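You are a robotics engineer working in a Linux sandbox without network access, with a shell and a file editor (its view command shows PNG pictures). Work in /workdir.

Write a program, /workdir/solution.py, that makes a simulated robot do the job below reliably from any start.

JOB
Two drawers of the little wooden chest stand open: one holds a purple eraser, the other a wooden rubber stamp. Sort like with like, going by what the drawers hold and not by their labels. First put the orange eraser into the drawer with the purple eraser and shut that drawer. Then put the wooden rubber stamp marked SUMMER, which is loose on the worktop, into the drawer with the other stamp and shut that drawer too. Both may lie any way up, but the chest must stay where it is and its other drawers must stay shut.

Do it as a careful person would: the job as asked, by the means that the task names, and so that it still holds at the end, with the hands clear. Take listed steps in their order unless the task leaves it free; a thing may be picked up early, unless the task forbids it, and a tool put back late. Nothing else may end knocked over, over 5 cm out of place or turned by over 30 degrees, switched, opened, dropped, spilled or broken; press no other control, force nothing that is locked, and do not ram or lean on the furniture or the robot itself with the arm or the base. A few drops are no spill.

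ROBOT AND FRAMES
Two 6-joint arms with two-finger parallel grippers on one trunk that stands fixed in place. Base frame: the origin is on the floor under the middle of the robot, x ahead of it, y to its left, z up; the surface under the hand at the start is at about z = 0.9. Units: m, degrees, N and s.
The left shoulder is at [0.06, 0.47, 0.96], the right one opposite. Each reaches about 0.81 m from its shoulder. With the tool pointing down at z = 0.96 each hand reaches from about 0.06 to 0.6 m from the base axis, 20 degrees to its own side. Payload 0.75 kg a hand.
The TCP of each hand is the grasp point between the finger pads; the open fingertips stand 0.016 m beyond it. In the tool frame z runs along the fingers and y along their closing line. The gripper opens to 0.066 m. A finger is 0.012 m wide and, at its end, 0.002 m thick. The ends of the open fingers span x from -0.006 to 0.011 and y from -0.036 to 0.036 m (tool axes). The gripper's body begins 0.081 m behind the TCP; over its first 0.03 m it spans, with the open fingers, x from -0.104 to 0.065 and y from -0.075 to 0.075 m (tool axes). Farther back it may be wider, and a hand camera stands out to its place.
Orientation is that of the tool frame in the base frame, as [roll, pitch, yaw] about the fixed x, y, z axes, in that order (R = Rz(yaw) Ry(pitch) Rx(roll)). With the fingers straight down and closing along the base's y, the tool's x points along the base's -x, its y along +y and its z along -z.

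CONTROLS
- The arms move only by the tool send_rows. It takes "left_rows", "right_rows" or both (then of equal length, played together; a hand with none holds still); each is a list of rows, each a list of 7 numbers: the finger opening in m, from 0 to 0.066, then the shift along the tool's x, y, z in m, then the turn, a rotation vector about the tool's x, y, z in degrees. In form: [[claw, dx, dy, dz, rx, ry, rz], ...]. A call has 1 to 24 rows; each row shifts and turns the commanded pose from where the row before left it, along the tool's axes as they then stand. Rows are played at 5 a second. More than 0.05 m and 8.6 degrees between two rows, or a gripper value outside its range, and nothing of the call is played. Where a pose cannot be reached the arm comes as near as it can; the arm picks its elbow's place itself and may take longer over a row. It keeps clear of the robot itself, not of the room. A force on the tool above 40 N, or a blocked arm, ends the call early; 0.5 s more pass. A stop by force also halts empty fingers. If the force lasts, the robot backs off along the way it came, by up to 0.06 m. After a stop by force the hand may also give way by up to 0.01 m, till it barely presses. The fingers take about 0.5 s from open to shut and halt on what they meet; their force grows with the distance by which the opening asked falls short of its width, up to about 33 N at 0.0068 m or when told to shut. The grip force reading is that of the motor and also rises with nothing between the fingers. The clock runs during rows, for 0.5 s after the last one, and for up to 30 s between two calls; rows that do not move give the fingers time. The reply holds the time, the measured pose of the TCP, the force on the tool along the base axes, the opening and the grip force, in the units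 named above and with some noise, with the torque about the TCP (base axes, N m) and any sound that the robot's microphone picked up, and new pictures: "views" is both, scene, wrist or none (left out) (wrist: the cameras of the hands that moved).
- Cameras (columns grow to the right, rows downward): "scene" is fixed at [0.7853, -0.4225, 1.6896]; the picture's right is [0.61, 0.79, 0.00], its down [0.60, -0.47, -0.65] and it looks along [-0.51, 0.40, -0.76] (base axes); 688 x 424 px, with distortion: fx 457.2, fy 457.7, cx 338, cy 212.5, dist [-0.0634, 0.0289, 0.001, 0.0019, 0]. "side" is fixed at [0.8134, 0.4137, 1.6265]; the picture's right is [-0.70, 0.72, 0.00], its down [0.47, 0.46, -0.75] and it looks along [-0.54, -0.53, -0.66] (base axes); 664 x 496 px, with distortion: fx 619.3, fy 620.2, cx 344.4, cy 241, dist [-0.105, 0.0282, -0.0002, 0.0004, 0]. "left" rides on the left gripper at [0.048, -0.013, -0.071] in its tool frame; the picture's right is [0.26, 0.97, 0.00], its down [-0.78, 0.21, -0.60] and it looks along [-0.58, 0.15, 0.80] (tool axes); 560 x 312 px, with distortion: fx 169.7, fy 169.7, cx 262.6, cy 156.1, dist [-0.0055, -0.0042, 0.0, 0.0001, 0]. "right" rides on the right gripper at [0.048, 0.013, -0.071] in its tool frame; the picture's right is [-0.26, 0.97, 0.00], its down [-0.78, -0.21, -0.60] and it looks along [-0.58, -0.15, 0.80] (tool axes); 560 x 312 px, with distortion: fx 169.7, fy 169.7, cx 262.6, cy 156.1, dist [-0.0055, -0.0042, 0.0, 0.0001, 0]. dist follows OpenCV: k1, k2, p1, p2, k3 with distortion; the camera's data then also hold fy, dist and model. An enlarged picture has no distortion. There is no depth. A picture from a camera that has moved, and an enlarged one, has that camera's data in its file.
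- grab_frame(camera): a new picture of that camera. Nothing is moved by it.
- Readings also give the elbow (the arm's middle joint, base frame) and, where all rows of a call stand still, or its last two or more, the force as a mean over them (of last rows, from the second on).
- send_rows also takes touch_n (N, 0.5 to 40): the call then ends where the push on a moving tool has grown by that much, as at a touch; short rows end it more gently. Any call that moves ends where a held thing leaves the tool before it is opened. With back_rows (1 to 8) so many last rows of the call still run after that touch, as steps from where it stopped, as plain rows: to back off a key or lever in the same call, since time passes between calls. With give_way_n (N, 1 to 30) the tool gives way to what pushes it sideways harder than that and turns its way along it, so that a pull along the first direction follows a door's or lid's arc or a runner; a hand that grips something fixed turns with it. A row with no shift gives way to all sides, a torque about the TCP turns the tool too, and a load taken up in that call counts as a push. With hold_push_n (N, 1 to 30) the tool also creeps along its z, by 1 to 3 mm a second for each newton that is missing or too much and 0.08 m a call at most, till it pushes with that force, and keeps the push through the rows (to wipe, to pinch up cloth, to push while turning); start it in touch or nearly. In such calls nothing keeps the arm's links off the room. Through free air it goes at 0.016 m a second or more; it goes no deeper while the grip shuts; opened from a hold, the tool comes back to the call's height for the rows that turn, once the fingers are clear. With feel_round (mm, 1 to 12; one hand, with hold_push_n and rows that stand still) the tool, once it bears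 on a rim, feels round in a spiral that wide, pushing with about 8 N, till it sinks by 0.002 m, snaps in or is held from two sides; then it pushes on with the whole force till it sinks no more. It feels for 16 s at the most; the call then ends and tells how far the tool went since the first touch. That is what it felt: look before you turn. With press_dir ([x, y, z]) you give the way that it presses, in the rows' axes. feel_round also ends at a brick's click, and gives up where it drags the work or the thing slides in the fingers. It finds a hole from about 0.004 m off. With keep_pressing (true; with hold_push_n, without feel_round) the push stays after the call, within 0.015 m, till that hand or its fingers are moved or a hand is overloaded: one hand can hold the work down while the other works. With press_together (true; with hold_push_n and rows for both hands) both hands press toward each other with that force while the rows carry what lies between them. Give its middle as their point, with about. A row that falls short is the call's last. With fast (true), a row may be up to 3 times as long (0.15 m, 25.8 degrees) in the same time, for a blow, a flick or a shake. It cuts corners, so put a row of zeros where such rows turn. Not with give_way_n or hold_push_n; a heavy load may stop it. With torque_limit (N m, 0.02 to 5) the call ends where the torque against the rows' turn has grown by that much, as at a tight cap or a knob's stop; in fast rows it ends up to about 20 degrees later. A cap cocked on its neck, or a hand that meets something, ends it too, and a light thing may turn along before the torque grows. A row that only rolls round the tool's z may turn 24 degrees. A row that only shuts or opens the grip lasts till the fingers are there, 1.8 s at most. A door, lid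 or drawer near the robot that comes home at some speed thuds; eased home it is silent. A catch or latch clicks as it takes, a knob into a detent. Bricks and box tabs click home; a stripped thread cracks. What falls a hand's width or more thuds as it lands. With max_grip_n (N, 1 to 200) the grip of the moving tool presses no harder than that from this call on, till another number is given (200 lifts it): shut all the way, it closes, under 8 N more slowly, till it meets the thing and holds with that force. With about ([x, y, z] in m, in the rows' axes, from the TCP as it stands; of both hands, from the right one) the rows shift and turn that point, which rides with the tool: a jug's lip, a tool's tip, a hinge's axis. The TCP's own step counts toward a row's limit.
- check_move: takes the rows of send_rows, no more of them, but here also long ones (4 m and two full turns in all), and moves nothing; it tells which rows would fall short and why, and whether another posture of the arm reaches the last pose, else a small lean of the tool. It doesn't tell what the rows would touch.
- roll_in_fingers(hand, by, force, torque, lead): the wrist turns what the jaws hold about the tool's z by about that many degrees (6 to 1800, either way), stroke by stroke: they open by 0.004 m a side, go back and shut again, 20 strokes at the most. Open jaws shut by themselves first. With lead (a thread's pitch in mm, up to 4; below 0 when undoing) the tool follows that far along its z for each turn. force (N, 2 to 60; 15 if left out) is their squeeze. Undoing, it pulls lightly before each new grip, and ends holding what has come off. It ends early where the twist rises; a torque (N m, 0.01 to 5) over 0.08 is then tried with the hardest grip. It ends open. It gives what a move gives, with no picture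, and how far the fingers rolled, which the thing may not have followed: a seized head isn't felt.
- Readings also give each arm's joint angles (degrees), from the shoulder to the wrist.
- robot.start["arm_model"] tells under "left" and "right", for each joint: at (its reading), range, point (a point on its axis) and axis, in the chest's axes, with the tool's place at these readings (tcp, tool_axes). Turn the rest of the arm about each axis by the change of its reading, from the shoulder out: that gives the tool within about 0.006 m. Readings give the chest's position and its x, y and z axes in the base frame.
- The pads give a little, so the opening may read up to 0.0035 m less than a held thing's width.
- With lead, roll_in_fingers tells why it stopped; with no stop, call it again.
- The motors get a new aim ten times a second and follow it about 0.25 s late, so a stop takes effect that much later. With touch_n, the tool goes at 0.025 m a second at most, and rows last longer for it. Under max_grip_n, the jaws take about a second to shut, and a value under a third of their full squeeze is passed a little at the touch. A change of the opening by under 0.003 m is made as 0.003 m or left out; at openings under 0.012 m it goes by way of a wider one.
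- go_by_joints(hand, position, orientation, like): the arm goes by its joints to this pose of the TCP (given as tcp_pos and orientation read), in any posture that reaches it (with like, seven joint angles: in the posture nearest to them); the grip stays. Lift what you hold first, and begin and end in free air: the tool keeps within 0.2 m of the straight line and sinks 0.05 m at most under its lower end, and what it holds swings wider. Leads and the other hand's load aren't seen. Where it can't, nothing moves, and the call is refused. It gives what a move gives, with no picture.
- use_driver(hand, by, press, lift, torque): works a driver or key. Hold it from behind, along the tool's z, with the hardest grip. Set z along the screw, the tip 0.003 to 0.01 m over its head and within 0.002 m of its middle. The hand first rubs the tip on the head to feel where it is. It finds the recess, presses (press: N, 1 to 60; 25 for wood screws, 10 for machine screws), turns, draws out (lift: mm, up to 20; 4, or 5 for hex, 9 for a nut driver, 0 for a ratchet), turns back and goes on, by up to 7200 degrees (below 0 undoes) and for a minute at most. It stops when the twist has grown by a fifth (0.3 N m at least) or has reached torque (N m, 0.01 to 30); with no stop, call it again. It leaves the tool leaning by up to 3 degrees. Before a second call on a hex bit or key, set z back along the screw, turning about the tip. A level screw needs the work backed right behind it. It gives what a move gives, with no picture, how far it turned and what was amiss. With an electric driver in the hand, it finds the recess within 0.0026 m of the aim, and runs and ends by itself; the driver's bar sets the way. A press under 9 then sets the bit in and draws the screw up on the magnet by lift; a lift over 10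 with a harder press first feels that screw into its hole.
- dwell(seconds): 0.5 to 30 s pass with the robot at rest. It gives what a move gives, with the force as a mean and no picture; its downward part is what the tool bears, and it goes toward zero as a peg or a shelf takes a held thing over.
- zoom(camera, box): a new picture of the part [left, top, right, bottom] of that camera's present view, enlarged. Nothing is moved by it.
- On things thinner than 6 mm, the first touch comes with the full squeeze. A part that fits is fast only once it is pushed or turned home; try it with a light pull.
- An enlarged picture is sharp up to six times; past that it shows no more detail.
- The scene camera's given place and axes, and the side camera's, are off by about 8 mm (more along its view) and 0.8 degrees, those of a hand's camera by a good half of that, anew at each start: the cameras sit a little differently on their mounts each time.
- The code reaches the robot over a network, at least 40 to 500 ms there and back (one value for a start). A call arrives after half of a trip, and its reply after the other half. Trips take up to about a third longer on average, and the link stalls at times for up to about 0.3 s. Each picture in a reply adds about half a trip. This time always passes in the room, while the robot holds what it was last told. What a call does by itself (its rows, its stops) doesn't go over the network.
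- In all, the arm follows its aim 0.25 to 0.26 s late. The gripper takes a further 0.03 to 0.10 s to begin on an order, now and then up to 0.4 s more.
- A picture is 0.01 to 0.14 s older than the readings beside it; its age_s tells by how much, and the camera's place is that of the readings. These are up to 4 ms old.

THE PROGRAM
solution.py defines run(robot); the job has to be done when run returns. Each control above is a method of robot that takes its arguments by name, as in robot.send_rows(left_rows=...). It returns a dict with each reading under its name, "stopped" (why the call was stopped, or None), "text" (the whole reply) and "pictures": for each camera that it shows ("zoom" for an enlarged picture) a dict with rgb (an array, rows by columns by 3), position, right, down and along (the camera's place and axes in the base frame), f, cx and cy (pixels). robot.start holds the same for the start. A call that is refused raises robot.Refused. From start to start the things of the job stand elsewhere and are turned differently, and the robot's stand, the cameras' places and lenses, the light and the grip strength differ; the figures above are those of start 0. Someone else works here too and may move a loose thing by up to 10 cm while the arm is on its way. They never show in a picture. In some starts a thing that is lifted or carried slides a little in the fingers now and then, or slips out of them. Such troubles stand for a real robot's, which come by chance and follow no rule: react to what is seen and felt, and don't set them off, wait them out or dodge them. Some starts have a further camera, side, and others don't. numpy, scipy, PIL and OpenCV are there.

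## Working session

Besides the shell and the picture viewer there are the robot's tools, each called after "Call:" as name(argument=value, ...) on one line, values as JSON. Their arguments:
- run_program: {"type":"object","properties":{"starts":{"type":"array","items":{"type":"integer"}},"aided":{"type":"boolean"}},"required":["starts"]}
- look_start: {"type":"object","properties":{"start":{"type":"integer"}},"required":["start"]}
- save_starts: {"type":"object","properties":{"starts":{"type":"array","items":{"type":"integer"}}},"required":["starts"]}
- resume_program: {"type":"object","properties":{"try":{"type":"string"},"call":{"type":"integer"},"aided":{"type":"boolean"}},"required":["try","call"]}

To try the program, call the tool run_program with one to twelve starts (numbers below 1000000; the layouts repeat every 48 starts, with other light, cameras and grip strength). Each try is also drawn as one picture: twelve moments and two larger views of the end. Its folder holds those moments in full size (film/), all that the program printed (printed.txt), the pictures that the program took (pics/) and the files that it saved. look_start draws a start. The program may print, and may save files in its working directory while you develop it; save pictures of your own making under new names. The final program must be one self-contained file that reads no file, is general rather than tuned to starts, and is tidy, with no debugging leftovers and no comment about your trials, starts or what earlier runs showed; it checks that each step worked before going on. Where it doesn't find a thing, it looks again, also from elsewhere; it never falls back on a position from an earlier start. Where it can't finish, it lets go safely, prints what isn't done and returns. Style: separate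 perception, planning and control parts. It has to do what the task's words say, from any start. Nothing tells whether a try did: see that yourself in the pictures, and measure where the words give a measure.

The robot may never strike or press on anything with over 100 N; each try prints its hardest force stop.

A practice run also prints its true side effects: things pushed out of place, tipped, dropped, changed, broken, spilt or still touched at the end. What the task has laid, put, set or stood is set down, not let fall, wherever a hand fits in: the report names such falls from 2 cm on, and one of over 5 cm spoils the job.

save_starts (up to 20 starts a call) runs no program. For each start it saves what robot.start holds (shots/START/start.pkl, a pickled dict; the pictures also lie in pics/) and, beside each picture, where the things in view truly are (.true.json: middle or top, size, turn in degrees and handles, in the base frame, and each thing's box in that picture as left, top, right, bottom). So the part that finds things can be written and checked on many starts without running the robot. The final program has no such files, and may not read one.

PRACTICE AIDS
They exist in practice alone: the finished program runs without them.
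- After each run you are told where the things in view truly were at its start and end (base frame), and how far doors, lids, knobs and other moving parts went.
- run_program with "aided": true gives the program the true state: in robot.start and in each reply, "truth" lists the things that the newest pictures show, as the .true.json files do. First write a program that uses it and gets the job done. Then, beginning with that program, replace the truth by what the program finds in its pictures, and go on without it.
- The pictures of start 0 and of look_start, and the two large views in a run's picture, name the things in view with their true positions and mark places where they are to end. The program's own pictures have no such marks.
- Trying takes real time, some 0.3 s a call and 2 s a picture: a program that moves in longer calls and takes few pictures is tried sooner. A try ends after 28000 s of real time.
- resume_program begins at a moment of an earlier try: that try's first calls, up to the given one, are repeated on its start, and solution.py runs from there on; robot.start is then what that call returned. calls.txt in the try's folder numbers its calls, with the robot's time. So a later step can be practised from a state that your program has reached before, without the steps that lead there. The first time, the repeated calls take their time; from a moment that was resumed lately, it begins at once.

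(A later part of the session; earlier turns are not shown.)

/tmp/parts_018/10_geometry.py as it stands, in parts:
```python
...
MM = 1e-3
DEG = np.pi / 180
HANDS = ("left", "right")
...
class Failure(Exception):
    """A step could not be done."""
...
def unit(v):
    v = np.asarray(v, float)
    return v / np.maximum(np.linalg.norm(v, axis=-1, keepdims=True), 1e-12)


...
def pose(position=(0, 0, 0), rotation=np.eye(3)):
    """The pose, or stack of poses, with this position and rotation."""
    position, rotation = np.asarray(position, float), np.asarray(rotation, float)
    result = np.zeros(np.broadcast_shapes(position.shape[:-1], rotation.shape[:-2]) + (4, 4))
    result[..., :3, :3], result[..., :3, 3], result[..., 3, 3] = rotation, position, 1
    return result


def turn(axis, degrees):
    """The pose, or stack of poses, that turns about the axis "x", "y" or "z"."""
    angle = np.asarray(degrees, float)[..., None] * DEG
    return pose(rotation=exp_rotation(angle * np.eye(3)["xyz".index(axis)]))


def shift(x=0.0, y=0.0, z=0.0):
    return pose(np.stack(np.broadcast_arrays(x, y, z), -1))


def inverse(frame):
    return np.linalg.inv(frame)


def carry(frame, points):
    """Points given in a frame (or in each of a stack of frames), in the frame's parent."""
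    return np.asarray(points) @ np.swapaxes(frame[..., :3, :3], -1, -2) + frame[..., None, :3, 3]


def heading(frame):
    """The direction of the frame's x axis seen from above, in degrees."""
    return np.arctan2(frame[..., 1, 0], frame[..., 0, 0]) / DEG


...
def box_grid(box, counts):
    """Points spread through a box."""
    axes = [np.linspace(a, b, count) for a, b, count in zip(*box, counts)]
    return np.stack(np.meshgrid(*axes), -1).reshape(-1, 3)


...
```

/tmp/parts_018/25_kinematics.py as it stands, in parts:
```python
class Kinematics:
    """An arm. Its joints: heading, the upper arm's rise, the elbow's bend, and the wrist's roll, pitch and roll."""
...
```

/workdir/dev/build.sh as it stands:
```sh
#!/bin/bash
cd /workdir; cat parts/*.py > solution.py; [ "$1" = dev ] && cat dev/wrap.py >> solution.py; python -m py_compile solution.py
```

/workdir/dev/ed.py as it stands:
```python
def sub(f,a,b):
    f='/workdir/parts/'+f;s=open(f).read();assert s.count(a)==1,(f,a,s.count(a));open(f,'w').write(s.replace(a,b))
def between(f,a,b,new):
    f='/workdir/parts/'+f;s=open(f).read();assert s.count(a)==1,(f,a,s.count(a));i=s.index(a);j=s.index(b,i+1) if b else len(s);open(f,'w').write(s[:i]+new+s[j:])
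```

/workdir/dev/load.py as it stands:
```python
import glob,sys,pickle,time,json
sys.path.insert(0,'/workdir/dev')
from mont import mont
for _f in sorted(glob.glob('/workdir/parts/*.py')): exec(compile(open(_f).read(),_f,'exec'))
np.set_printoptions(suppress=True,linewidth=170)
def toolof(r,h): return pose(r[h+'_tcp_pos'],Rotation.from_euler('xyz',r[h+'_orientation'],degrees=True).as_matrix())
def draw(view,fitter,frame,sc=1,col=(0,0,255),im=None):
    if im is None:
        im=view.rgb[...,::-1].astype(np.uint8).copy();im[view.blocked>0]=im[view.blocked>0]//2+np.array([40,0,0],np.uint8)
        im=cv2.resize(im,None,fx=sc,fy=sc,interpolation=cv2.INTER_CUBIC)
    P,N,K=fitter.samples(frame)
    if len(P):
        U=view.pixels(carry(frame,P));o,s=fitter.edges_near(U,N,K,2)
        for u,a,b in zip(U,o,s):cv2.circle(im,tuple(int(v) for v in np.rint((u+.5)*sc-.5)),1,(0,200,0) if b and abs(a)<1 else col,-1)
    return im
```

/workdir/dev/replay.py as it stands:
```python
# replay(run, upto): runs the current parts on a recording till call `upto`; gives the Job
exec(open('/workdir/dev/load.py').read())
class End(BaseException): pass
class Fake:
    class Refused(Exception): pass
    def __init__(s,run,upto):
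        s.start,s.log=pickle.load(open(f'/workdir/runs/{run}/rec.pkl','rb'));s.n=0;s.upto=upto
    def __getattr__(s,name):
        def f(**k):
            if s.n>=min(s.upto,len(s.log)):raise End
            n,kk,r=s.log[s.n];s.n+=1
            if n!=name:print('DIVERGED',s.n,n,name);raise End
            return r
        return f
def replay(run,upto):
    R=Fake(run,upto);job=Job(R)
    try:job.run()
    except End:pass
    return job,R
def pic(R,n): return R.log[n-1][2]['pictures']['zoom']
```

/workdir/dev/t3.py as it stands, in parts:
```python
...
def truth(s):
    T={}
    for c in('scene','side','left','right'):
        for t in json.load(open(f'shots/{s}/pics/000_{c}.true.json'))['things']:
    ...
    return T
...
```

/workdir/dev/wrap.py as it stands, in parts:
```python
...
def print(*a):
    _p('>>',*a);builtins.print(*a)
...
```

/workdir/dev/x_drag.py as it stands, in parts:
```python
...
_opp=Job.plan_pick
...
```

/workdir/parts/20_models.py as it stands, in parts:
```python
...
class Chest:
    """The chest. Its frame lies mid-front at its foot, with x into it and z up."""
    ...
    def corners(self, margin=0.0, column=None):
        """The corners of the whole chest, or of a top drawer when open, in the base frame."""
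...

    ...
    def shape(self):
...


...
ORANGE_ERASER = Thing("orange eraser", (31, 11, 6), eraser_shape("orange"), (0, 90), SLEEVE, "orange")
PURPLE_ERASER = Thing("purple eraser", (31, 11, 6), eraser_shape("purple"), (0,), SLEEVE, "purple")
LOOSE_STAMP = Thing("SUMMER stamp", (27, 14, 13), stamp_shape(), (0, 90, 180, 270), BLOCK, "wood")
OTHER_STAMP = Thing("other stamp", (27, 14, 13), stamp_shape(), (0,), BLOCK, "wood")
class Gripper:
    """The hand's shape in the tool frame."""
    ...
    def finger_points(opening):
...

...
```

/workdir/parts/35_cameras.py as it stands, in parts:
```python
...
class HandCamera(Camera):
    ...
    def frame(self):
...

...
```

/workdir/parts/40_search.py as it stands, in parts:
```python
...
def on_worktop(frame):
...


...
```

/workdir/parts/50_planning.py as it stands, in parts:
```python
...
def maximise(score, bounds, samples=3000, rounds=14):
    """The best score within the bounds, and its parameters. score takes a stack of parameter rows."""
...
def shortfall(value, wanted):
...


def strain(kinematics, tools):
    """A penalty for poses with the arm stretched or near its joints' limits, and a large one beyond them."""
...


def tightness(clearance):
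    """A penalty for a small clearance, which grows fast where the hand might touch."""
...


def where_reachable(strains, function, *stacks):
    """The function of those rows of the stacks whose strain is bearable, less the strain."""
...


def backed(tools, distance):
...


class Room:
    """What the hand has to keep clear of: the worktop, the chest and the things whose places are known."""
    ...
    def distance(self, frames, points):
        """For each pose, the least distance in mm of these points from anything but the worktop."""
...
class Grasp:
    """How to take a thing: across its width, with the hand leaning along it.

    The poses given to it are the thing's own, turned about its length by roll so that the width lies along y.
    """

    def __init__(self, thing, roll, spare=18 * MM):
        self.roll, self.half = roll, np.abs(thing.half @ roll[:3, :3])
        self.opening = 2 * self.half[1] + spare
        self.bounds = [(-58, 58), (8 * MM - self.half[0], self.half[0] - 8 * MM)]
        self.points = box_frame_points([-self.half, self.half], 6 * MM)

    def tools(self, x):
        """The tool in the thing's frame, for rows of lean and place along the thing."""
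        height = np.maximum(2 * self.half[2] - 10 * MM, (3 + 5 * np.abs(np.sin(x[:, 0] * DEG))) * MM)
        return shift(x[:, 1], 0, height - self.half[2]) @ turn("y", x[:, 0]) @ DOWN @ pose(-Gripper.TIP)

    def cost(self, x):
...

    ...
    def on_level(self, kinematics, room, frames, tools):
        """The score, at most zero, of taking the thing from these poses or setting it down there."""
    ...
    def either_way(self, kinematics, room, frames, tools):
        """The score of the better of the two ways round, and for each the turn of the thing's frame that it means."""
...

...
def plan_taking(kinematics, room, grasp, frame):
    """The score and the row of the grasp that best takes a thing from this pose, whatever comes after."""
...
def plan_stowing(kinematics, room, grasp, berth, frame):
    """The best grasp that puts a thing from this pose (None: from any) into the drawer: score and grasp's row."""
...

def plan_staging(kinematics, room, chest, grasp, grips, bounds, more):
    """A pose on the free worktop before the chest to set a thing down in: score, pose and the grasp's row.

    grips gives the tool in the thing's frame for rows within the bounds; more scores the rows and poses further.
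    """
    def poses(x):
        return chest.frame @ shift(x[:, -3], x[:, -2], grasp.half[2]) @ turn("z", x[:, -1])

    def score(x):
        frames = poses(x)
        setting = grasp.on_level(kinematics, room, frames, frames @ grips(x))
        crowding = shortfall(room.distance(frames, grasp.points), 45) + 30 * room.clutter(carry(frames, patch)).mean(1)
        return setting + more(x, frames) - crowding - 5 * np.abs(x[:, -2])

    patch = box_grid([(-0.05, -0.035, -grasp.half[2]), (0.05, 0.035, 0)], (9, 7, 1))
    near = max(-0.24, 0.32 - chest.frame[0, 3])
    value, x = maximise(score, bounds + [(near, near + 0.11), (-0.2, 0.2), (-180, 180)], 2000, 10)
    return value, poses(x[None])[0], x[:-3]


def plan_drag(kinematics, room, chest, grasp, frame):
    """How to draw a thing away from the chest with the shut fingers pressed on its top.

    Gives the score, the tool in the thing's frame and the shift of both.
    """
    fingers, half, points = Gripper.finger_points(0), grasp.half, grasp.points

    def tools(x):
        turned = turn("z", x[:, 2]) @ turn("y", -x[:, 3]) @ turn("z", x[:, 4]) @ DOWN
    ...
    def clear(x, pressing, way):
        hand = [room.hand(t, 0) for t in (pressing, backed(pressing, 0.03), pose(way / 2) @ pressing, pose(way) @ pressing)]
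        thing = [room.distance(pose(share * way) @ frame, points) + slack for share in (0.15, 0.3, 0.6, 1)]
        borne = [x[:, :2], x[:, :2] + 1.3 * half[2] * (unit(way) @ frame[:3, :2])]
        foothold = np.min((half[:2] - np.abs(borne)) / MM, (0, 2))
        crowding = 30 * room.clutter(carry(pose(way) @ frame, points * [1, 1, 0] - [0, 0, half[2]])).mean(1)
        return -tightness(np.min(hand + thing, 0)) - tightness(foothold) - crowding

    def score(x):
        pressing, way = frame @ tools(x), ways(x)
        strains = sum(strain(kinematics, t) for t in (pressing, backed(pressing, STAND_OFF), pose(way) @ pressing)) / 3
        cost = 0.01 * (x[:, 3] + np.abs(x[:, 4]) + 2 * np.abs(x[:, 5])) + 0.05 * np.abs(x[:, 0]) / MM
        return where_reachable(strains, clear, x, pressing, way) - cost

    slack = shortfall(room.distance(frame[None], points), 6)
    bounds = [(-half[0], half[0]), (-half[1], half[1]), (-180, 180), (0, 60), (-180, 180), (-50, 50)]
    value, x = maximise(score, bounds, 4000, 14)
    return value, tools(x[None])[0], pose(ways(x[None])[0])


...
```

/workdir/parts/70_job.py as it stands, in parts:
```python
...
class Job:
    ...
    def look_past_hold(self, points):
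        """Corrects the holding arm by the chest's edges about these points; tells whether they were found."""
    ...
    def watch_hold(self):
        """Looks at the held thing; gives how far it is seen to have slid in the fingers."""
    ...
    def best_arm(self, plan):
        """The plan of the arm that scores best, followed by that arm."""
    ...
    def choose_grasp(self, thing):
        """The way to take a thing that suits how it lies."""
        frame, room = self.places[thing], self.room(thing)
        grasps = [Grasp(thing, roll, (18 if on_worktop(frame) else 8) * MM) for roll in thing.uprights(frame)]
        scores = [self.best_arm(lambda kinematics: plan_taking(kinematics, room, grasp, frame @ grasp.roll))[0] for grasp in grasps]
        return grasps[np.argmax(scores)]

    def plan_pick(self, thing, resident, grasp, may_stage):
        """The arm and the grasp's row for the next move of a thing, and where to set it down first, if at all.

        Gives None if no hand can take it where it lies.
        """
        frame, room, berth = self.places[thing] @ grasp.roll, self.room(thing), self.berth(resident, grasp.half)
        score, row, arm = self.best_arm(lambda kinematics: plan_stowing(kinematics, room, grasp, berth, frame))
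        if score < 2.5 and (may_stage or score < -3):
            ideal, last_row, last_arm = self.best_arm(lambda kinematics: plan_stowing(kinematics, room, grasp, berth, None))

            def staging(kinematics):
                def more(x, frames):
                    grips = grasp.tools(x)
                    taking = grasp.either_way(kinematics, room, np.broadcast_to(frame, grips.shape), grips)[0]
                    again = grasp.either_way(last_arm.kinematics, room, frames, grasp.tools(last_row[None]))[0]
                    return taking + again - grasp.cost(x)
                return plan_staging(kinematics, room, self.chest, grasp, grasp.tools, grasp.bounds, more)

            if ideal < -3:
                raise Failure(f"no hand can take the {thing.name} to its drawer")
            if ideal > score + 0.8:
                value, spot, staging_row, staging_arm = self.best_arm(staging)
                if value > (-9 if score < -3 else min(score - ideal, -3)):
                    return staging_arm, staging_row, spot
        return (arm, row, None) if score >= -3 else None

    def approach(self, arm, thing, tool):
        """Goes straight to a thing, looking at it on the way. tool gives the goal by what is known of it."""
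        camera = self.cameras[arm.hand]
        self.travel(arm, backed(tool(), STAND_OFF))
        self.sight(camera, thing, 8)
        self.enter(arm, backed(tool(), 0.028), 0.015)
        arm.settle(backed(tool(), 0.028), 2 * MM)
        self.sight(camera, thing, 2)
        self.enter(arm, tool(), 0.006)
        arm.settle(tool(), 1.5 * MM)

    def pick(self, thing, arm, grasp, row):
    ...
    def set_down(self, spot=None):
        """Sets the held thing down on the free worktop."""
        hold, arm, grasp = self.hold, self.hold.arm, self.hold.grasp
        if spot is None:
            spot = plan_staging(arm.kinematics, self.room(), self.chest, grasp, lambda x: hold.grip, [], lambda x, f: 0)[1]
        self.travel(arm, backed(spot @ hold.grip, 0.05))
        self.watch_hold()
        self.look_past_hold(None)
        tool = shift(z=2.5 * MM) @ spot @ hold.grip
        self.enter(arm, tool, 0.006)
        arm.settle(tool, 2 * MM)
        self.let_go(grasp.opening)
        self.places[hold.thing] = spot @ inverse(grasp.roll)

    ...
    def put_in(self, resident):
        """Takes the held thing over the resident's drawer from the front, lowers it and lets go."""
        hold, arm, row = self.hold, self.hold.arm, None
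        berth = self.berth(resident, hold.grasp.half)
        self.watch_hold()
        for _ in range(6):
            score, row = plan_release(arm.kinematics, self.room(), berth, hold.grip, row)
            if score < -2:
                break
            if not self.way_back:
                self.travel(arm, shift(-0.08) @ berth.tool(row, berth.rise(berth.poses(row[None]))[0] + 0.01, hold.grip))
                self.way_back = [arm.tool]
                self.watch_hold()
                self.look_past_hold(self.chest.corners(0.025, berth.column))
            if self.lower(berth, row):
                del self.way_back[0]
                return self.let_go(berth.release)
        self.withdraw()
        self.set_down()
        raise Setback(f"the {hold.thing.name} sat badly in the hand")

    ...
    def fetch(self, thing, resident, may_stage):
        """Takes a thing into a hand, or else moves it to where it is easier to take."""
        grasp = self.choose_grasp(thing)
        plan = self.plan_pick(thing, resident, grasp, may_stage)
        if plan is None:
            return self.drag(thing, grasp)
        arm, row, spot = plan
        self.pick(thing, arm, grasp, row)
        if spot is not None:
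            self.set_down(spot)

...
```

```bash
cd /workdir && cat > dev/t14.py <<'E'
exec(open('/workdir/dev/t3.py').read().split("for s in [int")[0])
def plan_pinch(kinematics, room, chest, thing, grasp, frame):
    itself=Room(things=[(thing,inverse(grasp.roll))]);fingers=Gripper.finger_points(grasp.opening);half=grasp.half
    def tools(x):
        upright=grasp.tools(x);tip=shift(x[:,1])
        return turn("z",np.round(x[:,4])*180)@tip@turn("z",x[:,2])@inverse(tip)@upright
    def ways(x):return (chest.frame @ turn("z", x[:, 3]))[:, :3, 0] * -0.08
    def clear(x,grips,way):
        t=frame@grips
        hand=[room.hand(p,grasp.opening) for p in(t,backed(t,.03),pose(way/2)@t,pose(way)@t)]
        th=[room.distance(pose(share*way)@frame,grasp.points)+slack for share in(.15,.3,.6,1)]
        own=np.minimum(itself.distance(grips,fingers),itself.distance(backed(grips,.012),fingers))+3
        foot=(half[0]-np.abs(x[:,1])-half[1]*np.tan(np.abs(x[:,2])*DEG))/MM
        return -tightness(np.min(hand+th,0))-tightness(own)-tightness(foot)
    def score(x):
        grips,way=tools(x),ways(x);t=frame@grips
        strains=sum(strain(kinematics,p) for p in(t,backed(t,.04),pose(way)@t))/3
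        return where_reachable(strains,clear,x,grips,way)-.02*np.abs(x[:,3])-.04*np.abs(x[:,2])
    slack=shortfall(room.distance(frame[None],grasp.points),6)
    v,x=maximise(score,grasp.bounds+[(-35,35),(-50,50),(0,1)],2000,10)
    return v,x
def case(s,col,F):
    st=pickle.load(open(f'shots/{s}/start.pkl','rb'));T=truth(s);g=T['gems drawer']['centre'];ch=Chest(shift(g[0]+.027,g[1],.9),[.075*(col==0),.075,0])
    K={h:Kinematics(st,h) for h in HANDS};th,nm=((ORANGE_ERASER,'eraser'),(LOOSE_STAMP,'summer stamp'))[col]
    F=F@pose(T[nm]['centre'])@turn('z',T[nm]['yaw'])
    room=Room(ch,[],lambda p:np.zeros(p.shape[:-1]));gr=Grasp(th,np.eye(4))
    d=room.distance(F[None],gr.points)[0]
    if d<3:return 0
    v=max(plan_taking(K[h],room,gr,F)[0] for h in HANDS)
    if v>-8:return 1
    L=inverse(ch.frame)@F;t0=time.time()
    pr=max(plan_drag(K[h],room,ch,gr,F)[0] for h in HANDS)
    o=''
    for roll,sp in((np.eye(4),14),(np.eye(4),28),(turn('z',90),12)):
        g2=Grasp(th,roll,sp*MM);g2.opening=min(g2.opening,.066)
        b,x=max((plan_pinch(K[h],room,ch,th,g2,F@roll) for h in HANDS),key=lambda p:p[0]);o+=f' | {b:5.1f} l{x[0]:3.0f} s{x[2]:3.0f}'
    print(s,nm[:6],f'{F[0,3]:.2f}',(L[:2,3]*1e3).round(),round(heading(L)),f'take {v:.1f} press {pr:.1f}',o,flush=True)
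    return 1
if __name__=='__main__':
    case(19,1,np.eye(4))
    rng=np.random.default_rng(int(sys.argv[1]));n=0
    while n<int(sys.argv[2]):
        a=rng.uniform(0,2*np.pi);d=rng.uniform(.05,.1)
        n+=case(rng.integers(48),rng.integers(2),shift(d*np.cos(a),d*np.sin(a)))
E
export OMP_NUM_THREADS=1 OPENBLAS_NUM_THREADS=1; (timeout 550 python dev/t14.py 1 250 > /tmp/a.txt 2>&1 & timeout 550 python dev/t14.py 2 250 > /tmp/b.txt 2>&1; wait); cat /tmp/a.txt /tmp/b.txt
```

```text
19 summer 0.48 [-61.  28.] -100 take -19.2 press -2.1  |  -4.4 l 47 s 34 |  -3.8 l-54 s 35 |  -0.0 l-55 s -1
45 eraser 0.50 [-49. -56.] -76 take -30.0 press -6.1  | -14.0 l-53 s-20 | -12.8 l-54 s-33 | -13.3 l-54 s -0
36 eraser 0.58 [ -16. -160.] -23 take -24.9 press -0.1  |  -6.9 l 46 s 26 |  -6.3 l 44 s 33 |  -2.0 l 36 s  0
12 eraser 0.47 [-72. -42.] -110 take -12.5 press -0.7  | -13.0 l-53 s  2 | -12.8 l-53 s  1 |  -7.4 l-53 s  4
19 summer 0.48 [-61.  28.] -100 take -19.2 press -2.1  |  -4.4 l 47 s 34 |  -3.8 l-54 s 35 |  -0.0 l-55 s -1
37 eraser 0.51 [ -38. -140.] 168 take -9.6 press -0.1  |  -0.8 l-50 s 20 |  -1.5 l-50 s 26 |  -2.0 l-47 s -0
18 summer 0.53 [-11. 228.] 56 take -35.4 press -0.1  |  -0.3 l-31 s -6 |  -0.3 l-31 s -7 |  -0.0 l-21 s  0
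10 eraser 0.49 [-51. -86.] -45 take -26.9 press -2.7  |  -6.8 l-51 s 35 |  -4.9 l-52 s 35 |  -5.8 l-50 s  6
10 eraser 0.48 [-69. -85.] -45 take -20.1 press -1.1  |  -0.8 l-47 s 19 |  -1.1 l-49 s 27 |  -3.6 l-40 s -0
18 summer 0.52 [-27. 192.] 56 take -26.0 press -0.1  |  -0.3 l-55 s  7 |  -0.3 l-54 s  7 |  -0.0 l-12 s  0
3 eraser 0.50 [ -90. -176.] 129 take -16.1 press -0.2  |  -0.4 l 44 s 10 |  -0.4 l 44 s 10 |  -2.0 l-25 s -0
18 summer 0.51 [-34. 153.] 56 take -23.2 press -0.2  |  -0.3 l-55 s  8 |  -0.4 l-55 s  9 |  -0.0 l-26 s -0
18 summer 0.54 [-10. 162.] 56 take -30.2 press -0.2  |  -0.7 l-53 s 16 |  -0.6 l-53 s 15 |  -0.0 l-30 s  0
12 eraser 0.46 [-86. -47.] -110 take -11.3 press -0.4  |  -4.9 l-43 s-35 |  -3.8 l-48 s-35 |  -2.0 l-48 s -0
3 eraser 0.52 [ -70. -161.] 129 take -30.0 press -0.2  |  -1.6 l-50 s-23 |  -0.9 l 44 s-23 |  -2.0 l-33 s  0
1 eraser 0.54 [  -9. -156.] -20 take -25.1 press -0.1  |  -7.1 l-39 s-34 |  -3.4 l-37 s-35 |  -2.0 l-23 s -0
```

```bash
cd /workdir && python - <<'E'
exec(open('/workdir/dev/ed.py').read())
sub('50_planning.py','''    The poses given to it are the thing's own, turned about its length by roll so that the width lies along y.
    """

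    def __init__(self, thing, roll, spare=18 * MM):
        self.roll, self.half = roll, np.abs(thing.half @ roll[:3, :3])
        self.opening = 2 * self.half[1] + spare
''','''    The poses given to it are the thing's own, turned by roll so that the fingers close along y and z is up.
    """

    def __init__(self, thing, roll, spare=18 * MM):
        self.roll, self.half = roll, np.abs(thing.half @ roll[:3, :3])
        self.opening = min(2 * self.half[1] + spare, Gripper.OPEN)
''')
sub('50_planning.py','''    """How to take a thing: across its width, with the hand leaning along it.
''','''    """How to take a thing: by two opposite faces, with the hand leaning along them.
''')
sub('50_planning.py','x[:, :2] + 1.3 * half[2] * (unit(way)','x[:, :2] + 1.8 * half[2] * (unit(way)')
sub('50_planning.py','''        return -tightness(np.min(hand + thing, 0)) - tightness(foothold) - crowding
''','''        return -tightness(np.min(hand + thing, 0)) - tightness(foothold + 2) - crowding
''')
sub('50_planning.py','(-180, 180), (-50, 50)]\n    value, x = maximise(score, bounds, 4000, 14)','(-180, 180), (-85, 85)]\n    value, x = maximise(score, bounds, 4000, 14)')
between('70_job.py','    def plan_pick(','    def approach(','''    def plan_pick(self, thing, resident, grasp, may_stage):
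        """The arm, the grasp and its row for the next move of a thing, and where to set it down first, if at all.

        Gives None if no hand can take it where it lies.
        """
        frame, room, berth = self.places[thing], self.room(thing), self.berth(resident, grasp.half)
        score, row, arm = self.best_arm(lambda kinematics: plan_stowing(kinematics, room, grasp, berth, frame @ grasp.roll))
        if score >= 2.5 or (score >= -3 and not may_stage):
            return arm, grasp, row, None
        ideal, last_row, last_arm = self.best_arm(lambda kinematics: plan_stowing(kinematics, room, grasp, berth, None))
        if ideal < -3:
            raise Failure(f"no hand can take the {thing.name} to its drawer")

        def staging(first, kinematics):
            def more(x, spots):
                grips, spots = first.tools(x), spots @ inverse(first.roll) @ grasp.roll
                taking = first.either_way(kinematics, room, np.broadcast_to(frame @ first.roll, grips.shape), grips)[0]
                again = grasp.either_way(last_arm.kinematics, room, spots, grasp.tools(last_row[None]))[0]
                return taking + again - first.cost(x)
            return plan_staging(kinematics, room, self.chest, first, first.tools, first.bounds, more)

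        by_its_ends = Grasp(thing, grasp.roll @ turn("z", 90))
        if score < -3:
            options = [(grasp, -5), (by_its_ends, -6), (grasp, -9)] if on_worktop(frame) else [(grasp, -9)]
        else:
            options = [(grasp, min(score - ideal, -3))] if ideal > score + 0.8 else []
        for first, least in options:
            value, spot, first_row, first_arm = self.best_arm(lambda kinematics: staging(first, kinematics))
            if value > least:
                return first_arm, first, first_row, spot
        return (arm, grasp, row, None) if score >= -3 else None

''')
sub('70_job.py','''        arm, row, spot = plan
        self.pick(thing, arm, grasp, row)
''','''        arm, grasp, row, spot = plan
        self.pick(thing, arm, grasp, row)
''')
sub('70_job.py','''                self.way_back = [arm.tool]
                self.watch_hold()
                self.look_past_hold(self.chest.corners(0.025, berth.column))
''','''                self.way_back = [arm.tool]
                slid = self.watch_hold()
                self.look_past_hold(self.chest.corners(0.025, berth.column))
                if slid > 2.5 * MM:
                    self.way_back, row = [], None
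                    continue
''')
E
cat > dev/t3.py <<'E'
# planning over layouts with the real Job methods:  t3.py [layouts]  |  t3.py mc SEED N
exec(open('/workdir/dev/load.py').read())
def truth(s):
    T={}
    for c in('scene','side','left','right'):
        for t in json.load(open(f'shots/{s}/pics/000_{c}.true.json'))['things']:
            if 'centre' in t and not(t['name']=='eraser' and t['centre'][2]>.93):T[t['name']]=t
    return T
class _A:
    def __init__(s,st,h):s.hand=h;s.kinematics=Kinematics(st,h)
_V=[]
for _n in('plan_stowing','plan_staging','plan_drag'):
    def _w(g,n):
        def f(*a):r=g(*a);_V.append(f'{n[5:8]}{r[0]:.1f}');return r
        return f
    globals()[_n]=_w(globals()[_n],_n)
def case(s,col,F=np.eye(4),quiet=False):
    st=pickle.load(open(f'shots/{s}/start.pkl','rb'));T=truth(s);g=T['gems drawer']['centre']
    J=Job.__new__(Job);J.arms={h:_A(st,h) for h in HANDS};J.chest=Chest(shift(g[0]+.027,g[1],.9),[.075*(col==0),.075,0]);J.clutter=lambda p:np.zeros(p.shape[:-1])
    J.residents={r:(c,shift(-.005,Chest.COLUMNS[c],.058+r.half[2])@turn('z',90)) for c,r in((0,PURPLE_ERASER),(1,OTHER_STAMP)) if c>=col}
    J.places={th:pose(T[n]['centre'])@turn('z',T[n]['yaw']) for th,n in((ORANGE_ERASER,'eraser'),(LOOSE_STAMP,'summer stamp'))[col:]}
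    th,res=((ORANGE_ERASER,PURPLE_ERASER),(LOOSE_STAMP,OTHER_STAMP))[col];J.places[th]=F@J.places[th];P=J.places[th]
    if J.room(th).distance(P[None],Grasp(th,np.eye(4)).points)[0]<3:return 0
    gr=J.choose_grasp(th);t0=time.time();del _V[:]
    if quiet and J.best_arm(lambda k:plan_taking(k,J.room(th),gr,P@gr.roll))[0]>-3:return 1
    p=J.plan_pick(th,res,gr,True);L=inverse(J.chest.frame)@P
    if p is None:J.best_arm(lambda k:plan_drag(k,J.room(th),J.chest,gr,P@gr.roll));o='DRAG'
    else:o=f'{p[0].hand[0]} {"ENDS" if p[1] is not gr else ""} l{p[2][0]:.0f} {"stage" if p[3] is not None else ""}'
    print(s,th.name[:6],f'{P[0,3]:.2f}',(L[:2,3]*1e3).round(),round(heading(L)),o,' '.join(_V),f'{time.time()-t0:.0f}s',flush=True)
    return 1
if sys.argv[1:2]==['mc']:
    rng=np.random.default_rng(int(sys.argv[2]));n=0
    while n<int(sys.argv[3]):
        a=rng.uniform(0,2*np.pi);d=rng.uniform(.05,.1)
        n+=case(rng.integers(48),rng.integers(2),shift(d*np.cos(a),d*np.sin(a)),True)
elif sys.argv[1:2]!=['none']:
    for s in [int(a) for a in sys.argv[1:]] or range(48):
        for col in(0,1):case(s,col)
E
export OMP_NUM_THREADS=1 OPENBLAS_NUM_THREADS=1; (timeout 570 python dev/t3.py mc 1 250 > /tmp/a.txt 2>&1 & (python dev/t3.py 19;timeout 550 python dev/t3.py mc 2 250) > /tmp/b.txt 2>&1; wait); cat /tmp/a.txt /tmp/b.txt
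```

```text
Still running in the background as job /tmp/bash_jobs.1000/cfe6bc9754df (pid 6817).
```

```bash
cat /tmp/a.txt /tmp/b.txt
```

```text
36 SUMMER 0.52 [-78. 106.] 66 l ENDS l-20 stage sto-34.4 sto-25.7 sto-4.4 sto0.0 sta-8.7 sta-22.8 sta-0.2 sta-173.5 14s
45 orange 0.50 [-49. -56.] -76 DRAG sto-43.0 sto-25.5 sto-13.0 sto4.5 sta-30.8 sta-30.2 sta-179.2 sta-13.9 sta-30.8 sta-30.2 dra-8.0 dra-6.5 51s
36 orange 0.58 [ -16. -160.] -23 r ENDS l-15 stage sto-61.8 sto-23.2 sto-31.8 sto4.3 sta-181.5 sta-25.3 sta-337.4 sta-0.1 27s
12 orange 0.47 [-72. -42.] -110 DRAG sto-34.6 sto-16.3 sto-4.6 sto4.3 sta-32.9 sta-17.1 sta-13.4 sta-13.4 sta-32.9 sta-17.1 dra-0.7 dra-0.9 45s
12 orange 0.45 [-99. -58.] -110 l ENDS l-45 stage sto-34.6 sto-6.9 sto-4.6 sto4.3 sta-31.3 sta-6.4 sta-0.4 sta-0.4 29s
19 orange 0.41 [-139. -195.] 145 r  l8  sto-62.2 sto4.7 12s
19 SUMMER 0.48 [-61.  28.] -100 r ENDS l-55 stage sto-34.9 sto-18.9 sto-4.9 sto3.8 sta-31.7 sta-21.6 sta-0.8 sta-0.8 17s
37 orange 0.51 [ -38. -140.] 168 r ENDS l-16 stage sto-42.6 sto-12.9 sto-12.6 sto4.5 sta-161.0 sta-10.9 sta-184.2 sta-0.2 32s
18 SUMMER 0.53 [-11. 228.] 56 l ENDS l-14 stage sto-30.8 sto-27.3 sto-0.8 sto2.7 sta-36.4 sta-62.6 sta-0.1 sta-407.5 12s
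10 orange 0.49 [-51. -86.] -45 DRAG sto-42.9 sto-24.8 sto-12.9 sto4.5 sta-31.1 sta-28.8 sta-278.5 sta-6.7 sta-31.1 sta-28.8 dra-6.8 dra-3.0 58s
10 orange 0.48 [-69. -85.] -45 r ENDS l-40 stage sto-40.0 sto-17.5 sto-12.9 sto4.5 sta-22.2 sta-21.5 sta-257.3 sta-1.0 36s
41 SUMMER 0.49 [-58. -10.] 108 l ENDS l-46 stage sto-3.4 sto-41.0 sto4.5 sto-11.0 sta-9.5 sta-130.4 sta-0.4 sta-62.0 15s
18 SUMMER 0.52 [-27. 192.] 56 l ENDS l-14 stage sto-30.8 sto-27.3 sto-0.8 sto2.7 sta-61.6 sta-27.6 sta-0.1 sta-342.3 11s
41 SUMMER 0.49 [-53.  24.] 108 DRAG sto-9.1 sto-41.0 sto4.5 sto-11.0 sta-13.7 sta-164.1 sta-11.2 sta-106.8 sta-13.7 sta-164.1 dra-1.9 dra-18.0 25s
3 orange 0.50 [ -90. -176.] 129 r ENDS l-24 stage sto-22.3 sto-31.9 sto1.3 sto-1.9 sta-17.3 sta-103.7 sta-254.8 sta-0.2 23s
18 SUMMER 0.51 [-34. 153.] 56 l ENDS l-15 stage sto-30.8 sto-19.4 sto-0.8 sto2.7 sta-65.6 sta-21.0 sta-0.1 sta-282.4 13s
18 SUMMER 0.54 [-10. 162.] 56 l ENDS l-15 stage sto-30.8 sto-27.3 sto-0.8 sto2.7 sta-106.6 sta-31.4 sta-0.1 sta-310.5 11s
12 orange 0.46 [-86. -47.] -110 l ENDS l-50 stage sto-34.6 sto-14.6 sto-4.6 sto4.3 sta-31.7 sta-13.6 sta-0.4 sta-0.5 28s
3 orange 0.52 [ -70. -161.] 129 r ENDS l-24 stage sto-28.7 sto-31.9 sto1.3 sto-1.9 sta-30.3 sta-134.3 sta-254.7 sta-0.2 22s
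1 orange 0.54 [  -9. -156.] -20 r ENDS l-16 stage sto-42.7 sto-22.1 sto-12.7 sto4.5 sta-161.8 sta-25.5 sta-266.5 sta-0.1 30s
3 orange 0.50 [ -98. -159.] 129 r ENDS l-24 stage sto-11.9 sto-31.9 sto1.3 sto-1.9 sta-6.8 sta-104.4 sta-230.0 sta-0.2 27s
```

```bash
cd /workdir && python - <<'E'
exec(open('/workdir/dev/ed.py').read())
between('70_job.py','        def staging(first, kinematics):','    def approach(','''        def staging(first, handicap):
            def more(x, spots):
                grips, spots = first.tools(x), spots @ inverse(first.roll) @ grasp.roll
                again = grasp.either_way(last_arm.kinematics, room, spots, grasp.tools(last_row[None]))[0]
                return again - first.cost(x) - handicap

            return *self.best_arm(lambda kinematics: plan_staging(kinematics, room, self.chest, first, frame, more)), first

        plans = [staging(grasp, 0)] if ideal > score + 0.8 else []
        if score < -3 and on_worktop(frame):
            plans.append(staging(Grasp(thing, grasp.roll @ turn("z", 90)), 4))
        for value, spot, first_row, first_arm, first in sorted(plans, key=lambda plan: -plan[0]):
            if value > (-9 if score < -3 else min(score - ideal, -3)):
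                return first_arm, first, first_row, spot
        return (arm, grasp, row, None) if score >= -3 else None

''')
E
python - <<'E'
exec(open('/workdir/dev/ed.py').read())
between('70_job.py','    def plan_pick(','    def approach(','''    def plan_pick(self, thing, resident, grasp, may_stage):
        """The arm, the grasp and its row for the next move of a thing, and where to set it down first, if at all.

        If need be, it is first taken by its ends. Gives None if no hand can take it where it lies.
        """
        frame, room, berth = self.places[thing], self.room(thing), self.berth(resident, grasp.half)
        score, row, arm = self.best_arm(lambda kin: plan_stowing(kin, room, grasp, berth, frame @ grasp.roll))
        direct = (arm, grasp, row, None) if score >= -3 else None
        if direct and (score >= 2.5 or not may_stage):
            return direct
        ideal, last_row, last_arm = self.best_arm(lambda kin: plan_stowing(kin, room, grasp, berth, None))
        if ideal < -3 and not direct:
            raise Failure(f"no hand can take the {thing.name} to its drawer")

        def again(spots):
            return grasp.either_way(last_arm.kinematics, room, spots @ grasp.roll, grasp.tools(last_row[None]))[0]

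        plan, least = direct, min(score - ideal, -3) if direct else -9
        if ideal > score + 0.8 or not direct:
            by_its_ends = Grasp(thing, grasp.roll @ turn("z", 90))
            for first, handicap in [(grasp, 0)] + [(by_its_ends, 4)] * (on_worktop(frame) and not direct):
                if least < -handicap:
                    value, spot, row, arm = self.best_arm(lambda kin: plan_staging(kin, room, self.chest, first, frame, again))
                    if value - handicap > least:
                        plan, least = (arm, first, row, spot), value - handicap
        return plan

''')
between('50_planning.py','def plan_staging(','def plan_drag(','''def plan_spot(kinematics, room, chest, grasp, grips, bounds, more):
    """A pose on the free worktop before the chest to set a thing down in: score, pose and the grasp's row.

    grips gives the tool in the thing's frame for rows within the bounds; more scores the rows and poses further.
    """
    def poses(x):
        return chest.frame @ shift(x[:, -3], x[:, -2], grasp.half[2]) @ turn("z", x[:, -1])

    def score(x):
        frames = poses(x)
        setting = grasp.on_level(kinematics, room, frames, frames @ grips(x))
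        crowding = shortfall(room.distance(frames, grasp.points), 45) + 30 * room.clutter(carry(frames, patch)).mean(1)
        return setting + more(x, frames) - crowding - 5 * np.abs(x[:, -2])

    reach = grasp.half[:2] + 22 * MM
    patch = box_grid([(*-reach, -grasp.half[2]), (*reach, 0)], (9, 9, 1))
    near = max(-0.24, 0.32 - chest.frame[0, 3])
    value, x = maximise(score, bounds + [(near, near + 0.11), (-0.2, 0.2), (-180, 180)], 2000, 10)
    return value, poses(x[None])[0], x[:-3]


def plan_staging(kinematics, room, chest, grasp, frame, again):
    """How to take a thing from this pose and set it down in a better one (see plan_spot). again scores its new poses."""
    def more(x, spots):
        frames = np.broadcast_to(frame @ grasp.roll, spots.shape)
        taking = grasp.either_way(kinematics, room, frames, grasp.tools(x))[0]
        return taking + again(spots @ inverse(grasp.roll)) - grasp.cost(x)

    return plan_spot(kinematics, room, chest, grasp, grasp.tools, grasp.bounds, more)


''')
sub('70_job.py','spot = plan_staging(arm.kinematics, self.room(), self.chest, grasp, lambda x: hold.grip, [], lambda x, f: 0)[1]','spot = plan_spot(arm.kinematics, self.room(), self.chest, grasp, lambda x: hold.grip, [], lambda x, f: 0)[1]')
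sub('70_job.py','''        scores = [self.best_arm(lambda kinematics: plan_taking(kinematics, room, grasp, frame @ grasp.roll))[0] for grasp in grasps]
        return grasps[np.argmax(scores)]
''','''        return max(grasps, key=lambda grasp: self.best_arm(lambda kin: plan_taking(kin, room, grasp, frame @ grasp.roll))[0])
''')
E
cat > dev/x_ends.py <<'E'

# ---- practice: first move each thing by its ends (_MODE 1) or by a drag (_MODE 2) ----
_done={};_opp=Job.plan_pick
def _pp(self,thing,resident,grasp,may_stage):
    global plan_stowing,plan_staging
    n=_done.get(thing,0);_done[thing]=n+1
    if n>=len(_MODES):return _opp(self,thing,resident,grasp,may_stage)
    if _MODES[n]==2:return None
    a,b=plan_stowing,plan_staging
    plan_stowing=lambda k,r,g,be,f:a(k,r,g,be,f) if f is None else (-30,None)
    plan_staging=lambda k,r,c,g,f,ag:b(k,r,c,g,f,ag) if g is not grasp else (-30,None,None)
    try:return _opp(self,thing,resident,grasp,may_stage)
    finally:plan_stowing,plan_staging=a,b
Job.plan_pick=_pp
E
export OMP_NUM_THREADS=1 OPENBLAS_NUM_THREADS=1; (timeout 500 python dev/t3.py $(seq 0 23) > /tmp/a.txt 2>&1 & timeout 500 python dev/t3.py $(seq 24 47) > /tmp/b.txt 2>&1; wait); cat /tmp/a.txt /tmp/b.txt | cut -c1-150
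```

```text
0 orange 0.45 [ -97. -347.] -9 r  l-18  sto-29.0 sto3.8 11s
0 SUMMER 0.32 [-224.  173.] 38 l  l-38  sto2.7 sto-4.7 7s
1 orange 0.45 [ -97. -115.] -20 r  l41 stage sto-42.7 sto1.5 sto-12.7 sto4.5 sta-59.8 sta-0.3 21s
1 SUMMER 0.41 [-139.  293.] 16 l  l-13 stage sto-1.2 sto-27.4 sto-0.9 sto2.6 sta-0.1 sta-166.5 12s
2 orange 0.39 [-156. -231.] -40 r  l-8  sto-34.2 sto4.3 12s
2 SUMMER 0.35 [-196.  214.] -122 l  l-47  sto0.9 sto0.6 sto1.2 sto1.0 9s
3 orange 0.46 [-134. -213.] 129 l  l-42 stage sto-1.8 sto-1.5 sto1.3 sto-1.9 sta-0.3 sta-0.7 28s
3 SUMMER 0.46 [-133.  193.] -14 l  l-29  sto1.5 sto-39.7 sto1.4 sto-9.7 5s
4 orange 0.38 [-164. -306.] -101 r  l-20  sto-29.0 sto3.6 11s
4 SUMMER 0.48 [-62. 114.] -55 l  l-38  sto2.7 sto-30.8 4s
5 orange 0.52 [ -23. -244.] 50 r  l1  sto-42.6 sto4.5 11s
5 SUMMER 0.47 [-75.  78.] 167 l  l-23 stage sto-1.6 sto-0.1 sto-1.4 sto2.7 sta-0.2 sta-3.0 13s
6 orange 0.41 [-140. -151.] 151 r  l-12  sto-42.6 sto4.2 12s
6 SUMMER 0.52 [-27. 175.] -26 l  l-13 stage sto-1.2 sto-27.3 sto-1.4 sto2.7 sta-0.1 sta-274.3 10s
7 orange 0.45 [ -98. -263.] -138 r  l1  sto-42.7 sto4.5 12s
7 SUMMER 0.47 [-71.  72.] -64 l  l-18 stage sto-0.8 sto-27.4 sto-0.9 sto2.6 sta-0.1 sta-36.8 11s
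8 orange 0.50 [ -46. -159.] 102 r  l-23  sto-29.0 sto3.0 7s
8 SUMMER 0.36 [-183.  123.] 165 l  l-38  sto2.7 sto-30.8 5s
9 orange 0.42 [-120. -146.] -156 r  l-2  sto-43.0 sto4.5 12s
9 SUMMER 0.37 [-176.  199.] 72 r  l-40  sto-1.1 sto2.6 8s
10 orange 0.42 [-129. -108.] -45 r  l-25  sto-21.8 sto2.8 13s
10 SUMMER 0.43 [-110.  263.] 143 l  l-13 stage sto-1.5 sto-27.3 sto-1.1 sto2.7 sta-0.1 sta-334.2 10s
11 orange 0.35 [-190. -140.] 140 r  l-18  sto0.9 sto3.8 16s
11 SUMMER 0.37 [-172.  176.] 43 l  l-30  sto2.5 sto-30.9 sto2.7 sto-0.9 8s
12 orange 0.43 [-112. -124.] -110 r  l-19  sto-34.6 sto3.9 8s
12 SUMMER 0.47 [-75. 189.] 104 l  l-46  sto1.0 sto-28.8 sto1.1 sto1.2 5s
13 orange 0.34 [-201. -202.] 96 r  l1  sto-42.8 sto4.6 13s
13 SUMMER 0.41 [-140.  203.] 139 l  l-13 stage sto-1.0 sto-27.3 sto-1.2 sto2.7 sta-0.1 sta-217.9 10s
14 orange 0.45 [ -92. -306.] -24 r  l32 stage sto-6.0 sto-2.1 sto4.2 sto-2.1 sta-3.5 sta-0.3 27s
14 SUMMER 0.43 [-111.  113.] -82 l  l20  sto4.5 sto-40.9 7s
15 orange 0.47 [ -72. -264.] -39 l  l14  sto4.8 sto-394.1 13s
15 SUMMER 0.36 [-181.  158.] 74 l  l0  sto5.3 sto-514.3 7s
16 orange 0.48 [ -69. -216.] 33 r  l2  sto-62.2 sto4.6 12s
16 SUMMER 0.41 [-131.   92.] 26 r  l-29  sto-34.9 sto3.9 4s
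17 orange 0.40 [-194. -144.] -113 r  l-11  sto-61.8 sto4.2 11s
17 SUMMER 0.50 [-95. 174.] -43 l  l-16 stage sto-4.0 sto-30.0 sto-4.5 sto-0.0 sta-0.1 sta-283.5 9s
18 orange 0.34 [-206. -124.] -144 r  l1  sto-42.6 sto4.6 13s
18 SUMMER 0.48 [-62. 239.] 56 l  l-13 stage sto-1.2 sto-1.3 sto-0.8 sto2.7 sta-0.1 sta-3.3 16s
19 orange 0.41 [-139. -195.] 145 r  l8  sto-62.2 sto4.7 13s
19 SUMMER 0.48 [-61.  28.] -100 r ENDS l-55 stage sto-34.9 sto-18.9 sto-4.9 sto3.8 sta-31.7 sta-21.6 sta-0.8 sta-0.8 19s
20 orange 0.38 [-161. -245.] 45 r  l-22  sto-28.3 sto3.4 12s
20 SUMMER 0.46 [-84. 194.] -74 l  l-31  sto2.4 sto-30.8 sto2.7 sto-0.8 6s
24 orange 0.35 [-191. -232.] -20 l  l-29  sto2.9 sto-1.9 14s
24 SUMMER 0.52 [-21. 155.] 160 l  l-24  sto4.6 sto-41.2 4s
25 orange 0.36 [-184. -185.] 87 r  l-19  sto-1.2 sto3.7 15s
25 SUMMER 0.47 [-73. 147.] -137 l  l-29  sto2.1 sto-30.8 sto2.3 sto-0.8 7s
26 orange 0.42 [-125. -326.] -2 r  l1  sto-42.6 sto4.5 12s
26 SUMMER 0.49 [-54. 225.] -33 l  l-13 stage sto-0.9 sto-27.3 sto-0.9 sto2.7 sta-0.1 sta-365.6 10s
27 orange 0.49 [ -55. -336.] -80 r  l-17  sto-29.3 sto3.8 11s
27 SUMMER 0.48 [-64. 237.] 108 l  l-37  sto2.7 sto-30.9 4s
28 orange 0.38 [-213. -206.] -32 r  l-10  sto-61.8 sto4.3 10s
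28 SUMMER 0.52 [-74. 272.] 94 l  l-16 stage sto-4.1 sto-30.0 sto-4.1 sto0.0 sta-0.1 sta-169.2 9s
29 orange 0.41 [-131. -345.] -121 r  l-33 stage sto-25.8 sto-2.0 sto4.2 sto-2.0 sta-178.0 sta-0.3 20s
29 SUMMER 0.34 [-209.  106.] 157 l  l21  sto4.4 sto-41.3 6s
30 orange 0.39 [-158. -304.] -100 r  l-18  sto-29.1 sto3.8 11s
30 SUMMER 0.35 [-196.  239.] 106 l  l-37  sto2.7 sto-30.8 6s
31 orange 0.42 [-124. -224.] 162 r  l1  sto-42.6 sto4.5 12s
31 SUMMER 0.40 [-143.  160.] 151 l  l-13 stage sto-0.8 sto-27.3 sto-0.8 sto2.7 sta-0.1 sta-212.2 9s
32 orange 0.32 [-227. -181.] -38 l  l-12  sto4.1 sto-2.0 14s
32 SUMMER 0.47 [-75.  92.] 57 l  l3 stage sto0.9 sto-41.3 sto4.5 sto-11.3 sta-2.3 sta-74.0 15s
33 orange 0.43 [-112. -114.] 22 r  l-13  sto-42.8 sto4.0 12s
33 SUMMER 0.36 [-183.  176.] 165 l  l-13 stage sto-1.4 sto-27.4 sto-1.4 sto2.6 sta-0.1 sta-159.7 10s
34 orange 0.40 [-146. -229.] -36 r  l7  sto-62.2 sto4.7 12s
34 SUMMER 0.48 [-60. 285.] 96 l  l21 stage sto-4.2 sto-26.1 sto-4.5 sto3.9 sta-0.2 sta-110.8 11s
35 orange 0.44 [-158. -270.] 53 r  l-25 stage sto-28.2 sto-1.1 sto1.8 sto-1.1 sta-207.8 sta-0.2 19s
35 SUMMER 0.50 [-92.  54.] 168 l  l-39  sto1.5 sto-39.5 sto1.5 sto-9.5 5s
36 orange 0.49 [-101. -140.] -23 r  l-27 stage sto-61.8 sto2.5 sto-31.8 sto4.3 sta-94.5 sta-0.2 19s
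36 SUMMER 0.44 [-154.   75.] 66 r  l-37  sto-3.8 sto-0.0 sto-4.4 sto0.0 6s
37 orange 0.49 [ -56. -210.] 168 r  l1  sto-42.6 sto4.5 12s
37 SUMMER 0.33 [-211.   57.] -110 r  l-35  sto-1.2 sto2.6 5s
38 orange 0.48 [ -68. -164.] 94 r  l-15  sto-43.0 sto3.9 13s
38 SUMMER 0.41 [-140.  120.] -33 l  l-13 stage sto-0.9 sto-27.4 sto-1.6 sto2.6 sta-0.1 sta-171.9 10s
39 orange 0.50 [ -41. -284.] -66 r  l1  sto-42.9 sto4.5 13s
39 SUMMER 0.50 [-43. 207.] 128 l  l-13 stage sto-0.9 sto-27.4 sto-1.4 sto2.6 sta-0.1 sta-270.4 10s
40 orange 0.32 [-222. -268.] -88 r  l1  sto-42.6 sto4.5 12s
40 SUMMER 0.43 [-111.  290.] 177 l  l-13 stage sto-1.1 sto-27.3 sto-1.4 sto2.7 sta-0.1 sta-274.2 11s
41 orange 0.39 [-153. -223.] 64 r  l-32 stage sto-0.6 sto-2.1 sto4.3 sto-2.1 sta-2.0 sta-0.3 28s
41 SUMMER 0.49 [-59.  81.] 108 l  l-28  sto4.4 sto-41.0 4s
42 orange 0.36 [-189. -158.] -67 r  l-17  sto0.6 sto3.8 16s
42 SUMMER 0.39 [-158.   78.] 155 l  l-30  sto2.5 sto-30.9 sto2.7 sto-0.9 5s
43 orange 0.37 [-226. -138.] 0 r  l-3  sto-64.5 sto4.5 12s
43 SUMMER 0.51 [-84.  17.] -176 r  l-50  sto-39.2 sto1.3 sto-9.2 sto1.4 5s
44 orange 0.32 [-227. -190.] -39 r  l1  sto-42.6 sto4.5 15s
44 SUMMER 0.38 [-167.  181.] -164 r  l-54  sto-1.1 sto2.1 sto-0.8 sto2.6 10s
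```

```bash
cd /workdir && dev/build.sh dev && (echo "_MODES=[1,2]"; cat dev/x_ends.py) >> solution.py && cat dev/smoke.py && timeout 400 python dev/smoke.py runs/021_start163 30 | tail -5
```

```text
# runs the built solution.py on a recording, as a smoke test
import sys,os,pickle,runpy
src=open('/workdir/dev/replay.py').read();exec(src[src.index('class End'):src.index('def replay')])
os.makedirs('/tmp/smoke',exist_ok=True);os.chdir('/tmp/smoke')
try:runpy.run_path('/workdir/solution.py')['run'](Fake(sys.argv[1],int(sys.argv[2])))
except End:passTraceback (most recent call last):
  File "/workdir/dev/smoke.py", line 5, in <module>
    try:runpy.run_path('/workdir/solution.py')['run'](Fake(sys.argv[1],int(sys.argv[2])))
                                                      ~~~~^^^^^^^^^^^^^^^^^^^^^^^^^^^^^^
  File "<string>", line 5, in __init__
FileNotFoundError: [Errno 2] No such file or directory: '/workdir/runs/runs/021_start163/rec.pkl'
```

```bash
cd /workdir && timeout 400 python dev/smoke.py 021_start163 24 | tail -5; tail -5 /tmp/smoke/log.txt | cut -c1-200
```

```text
cpu 12 calls 24
  [17] find_thing side f7 mk 0.51 sh 0.19 n 34 su 3.5 corr [0. 0. 0.] 0.0 -> None
  [18] register side f8 mk 0.50 sh 0.81 n 428 su 0.2 corr [ 0.3 -0.1  0.2] 0.0 -> True
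  [23] find_thing side f9 mk 0.03 sh 0.66 n 40 su 3.8 corr [0. 0. 0.] 0.0 -> None
  [24] register scene f10 mk 0.50 sh 0.92 n 425 su 0.1 corr [ 0.1 -0.1  0.1] 0.0 -> True
>> cpu 12 calls 24
```

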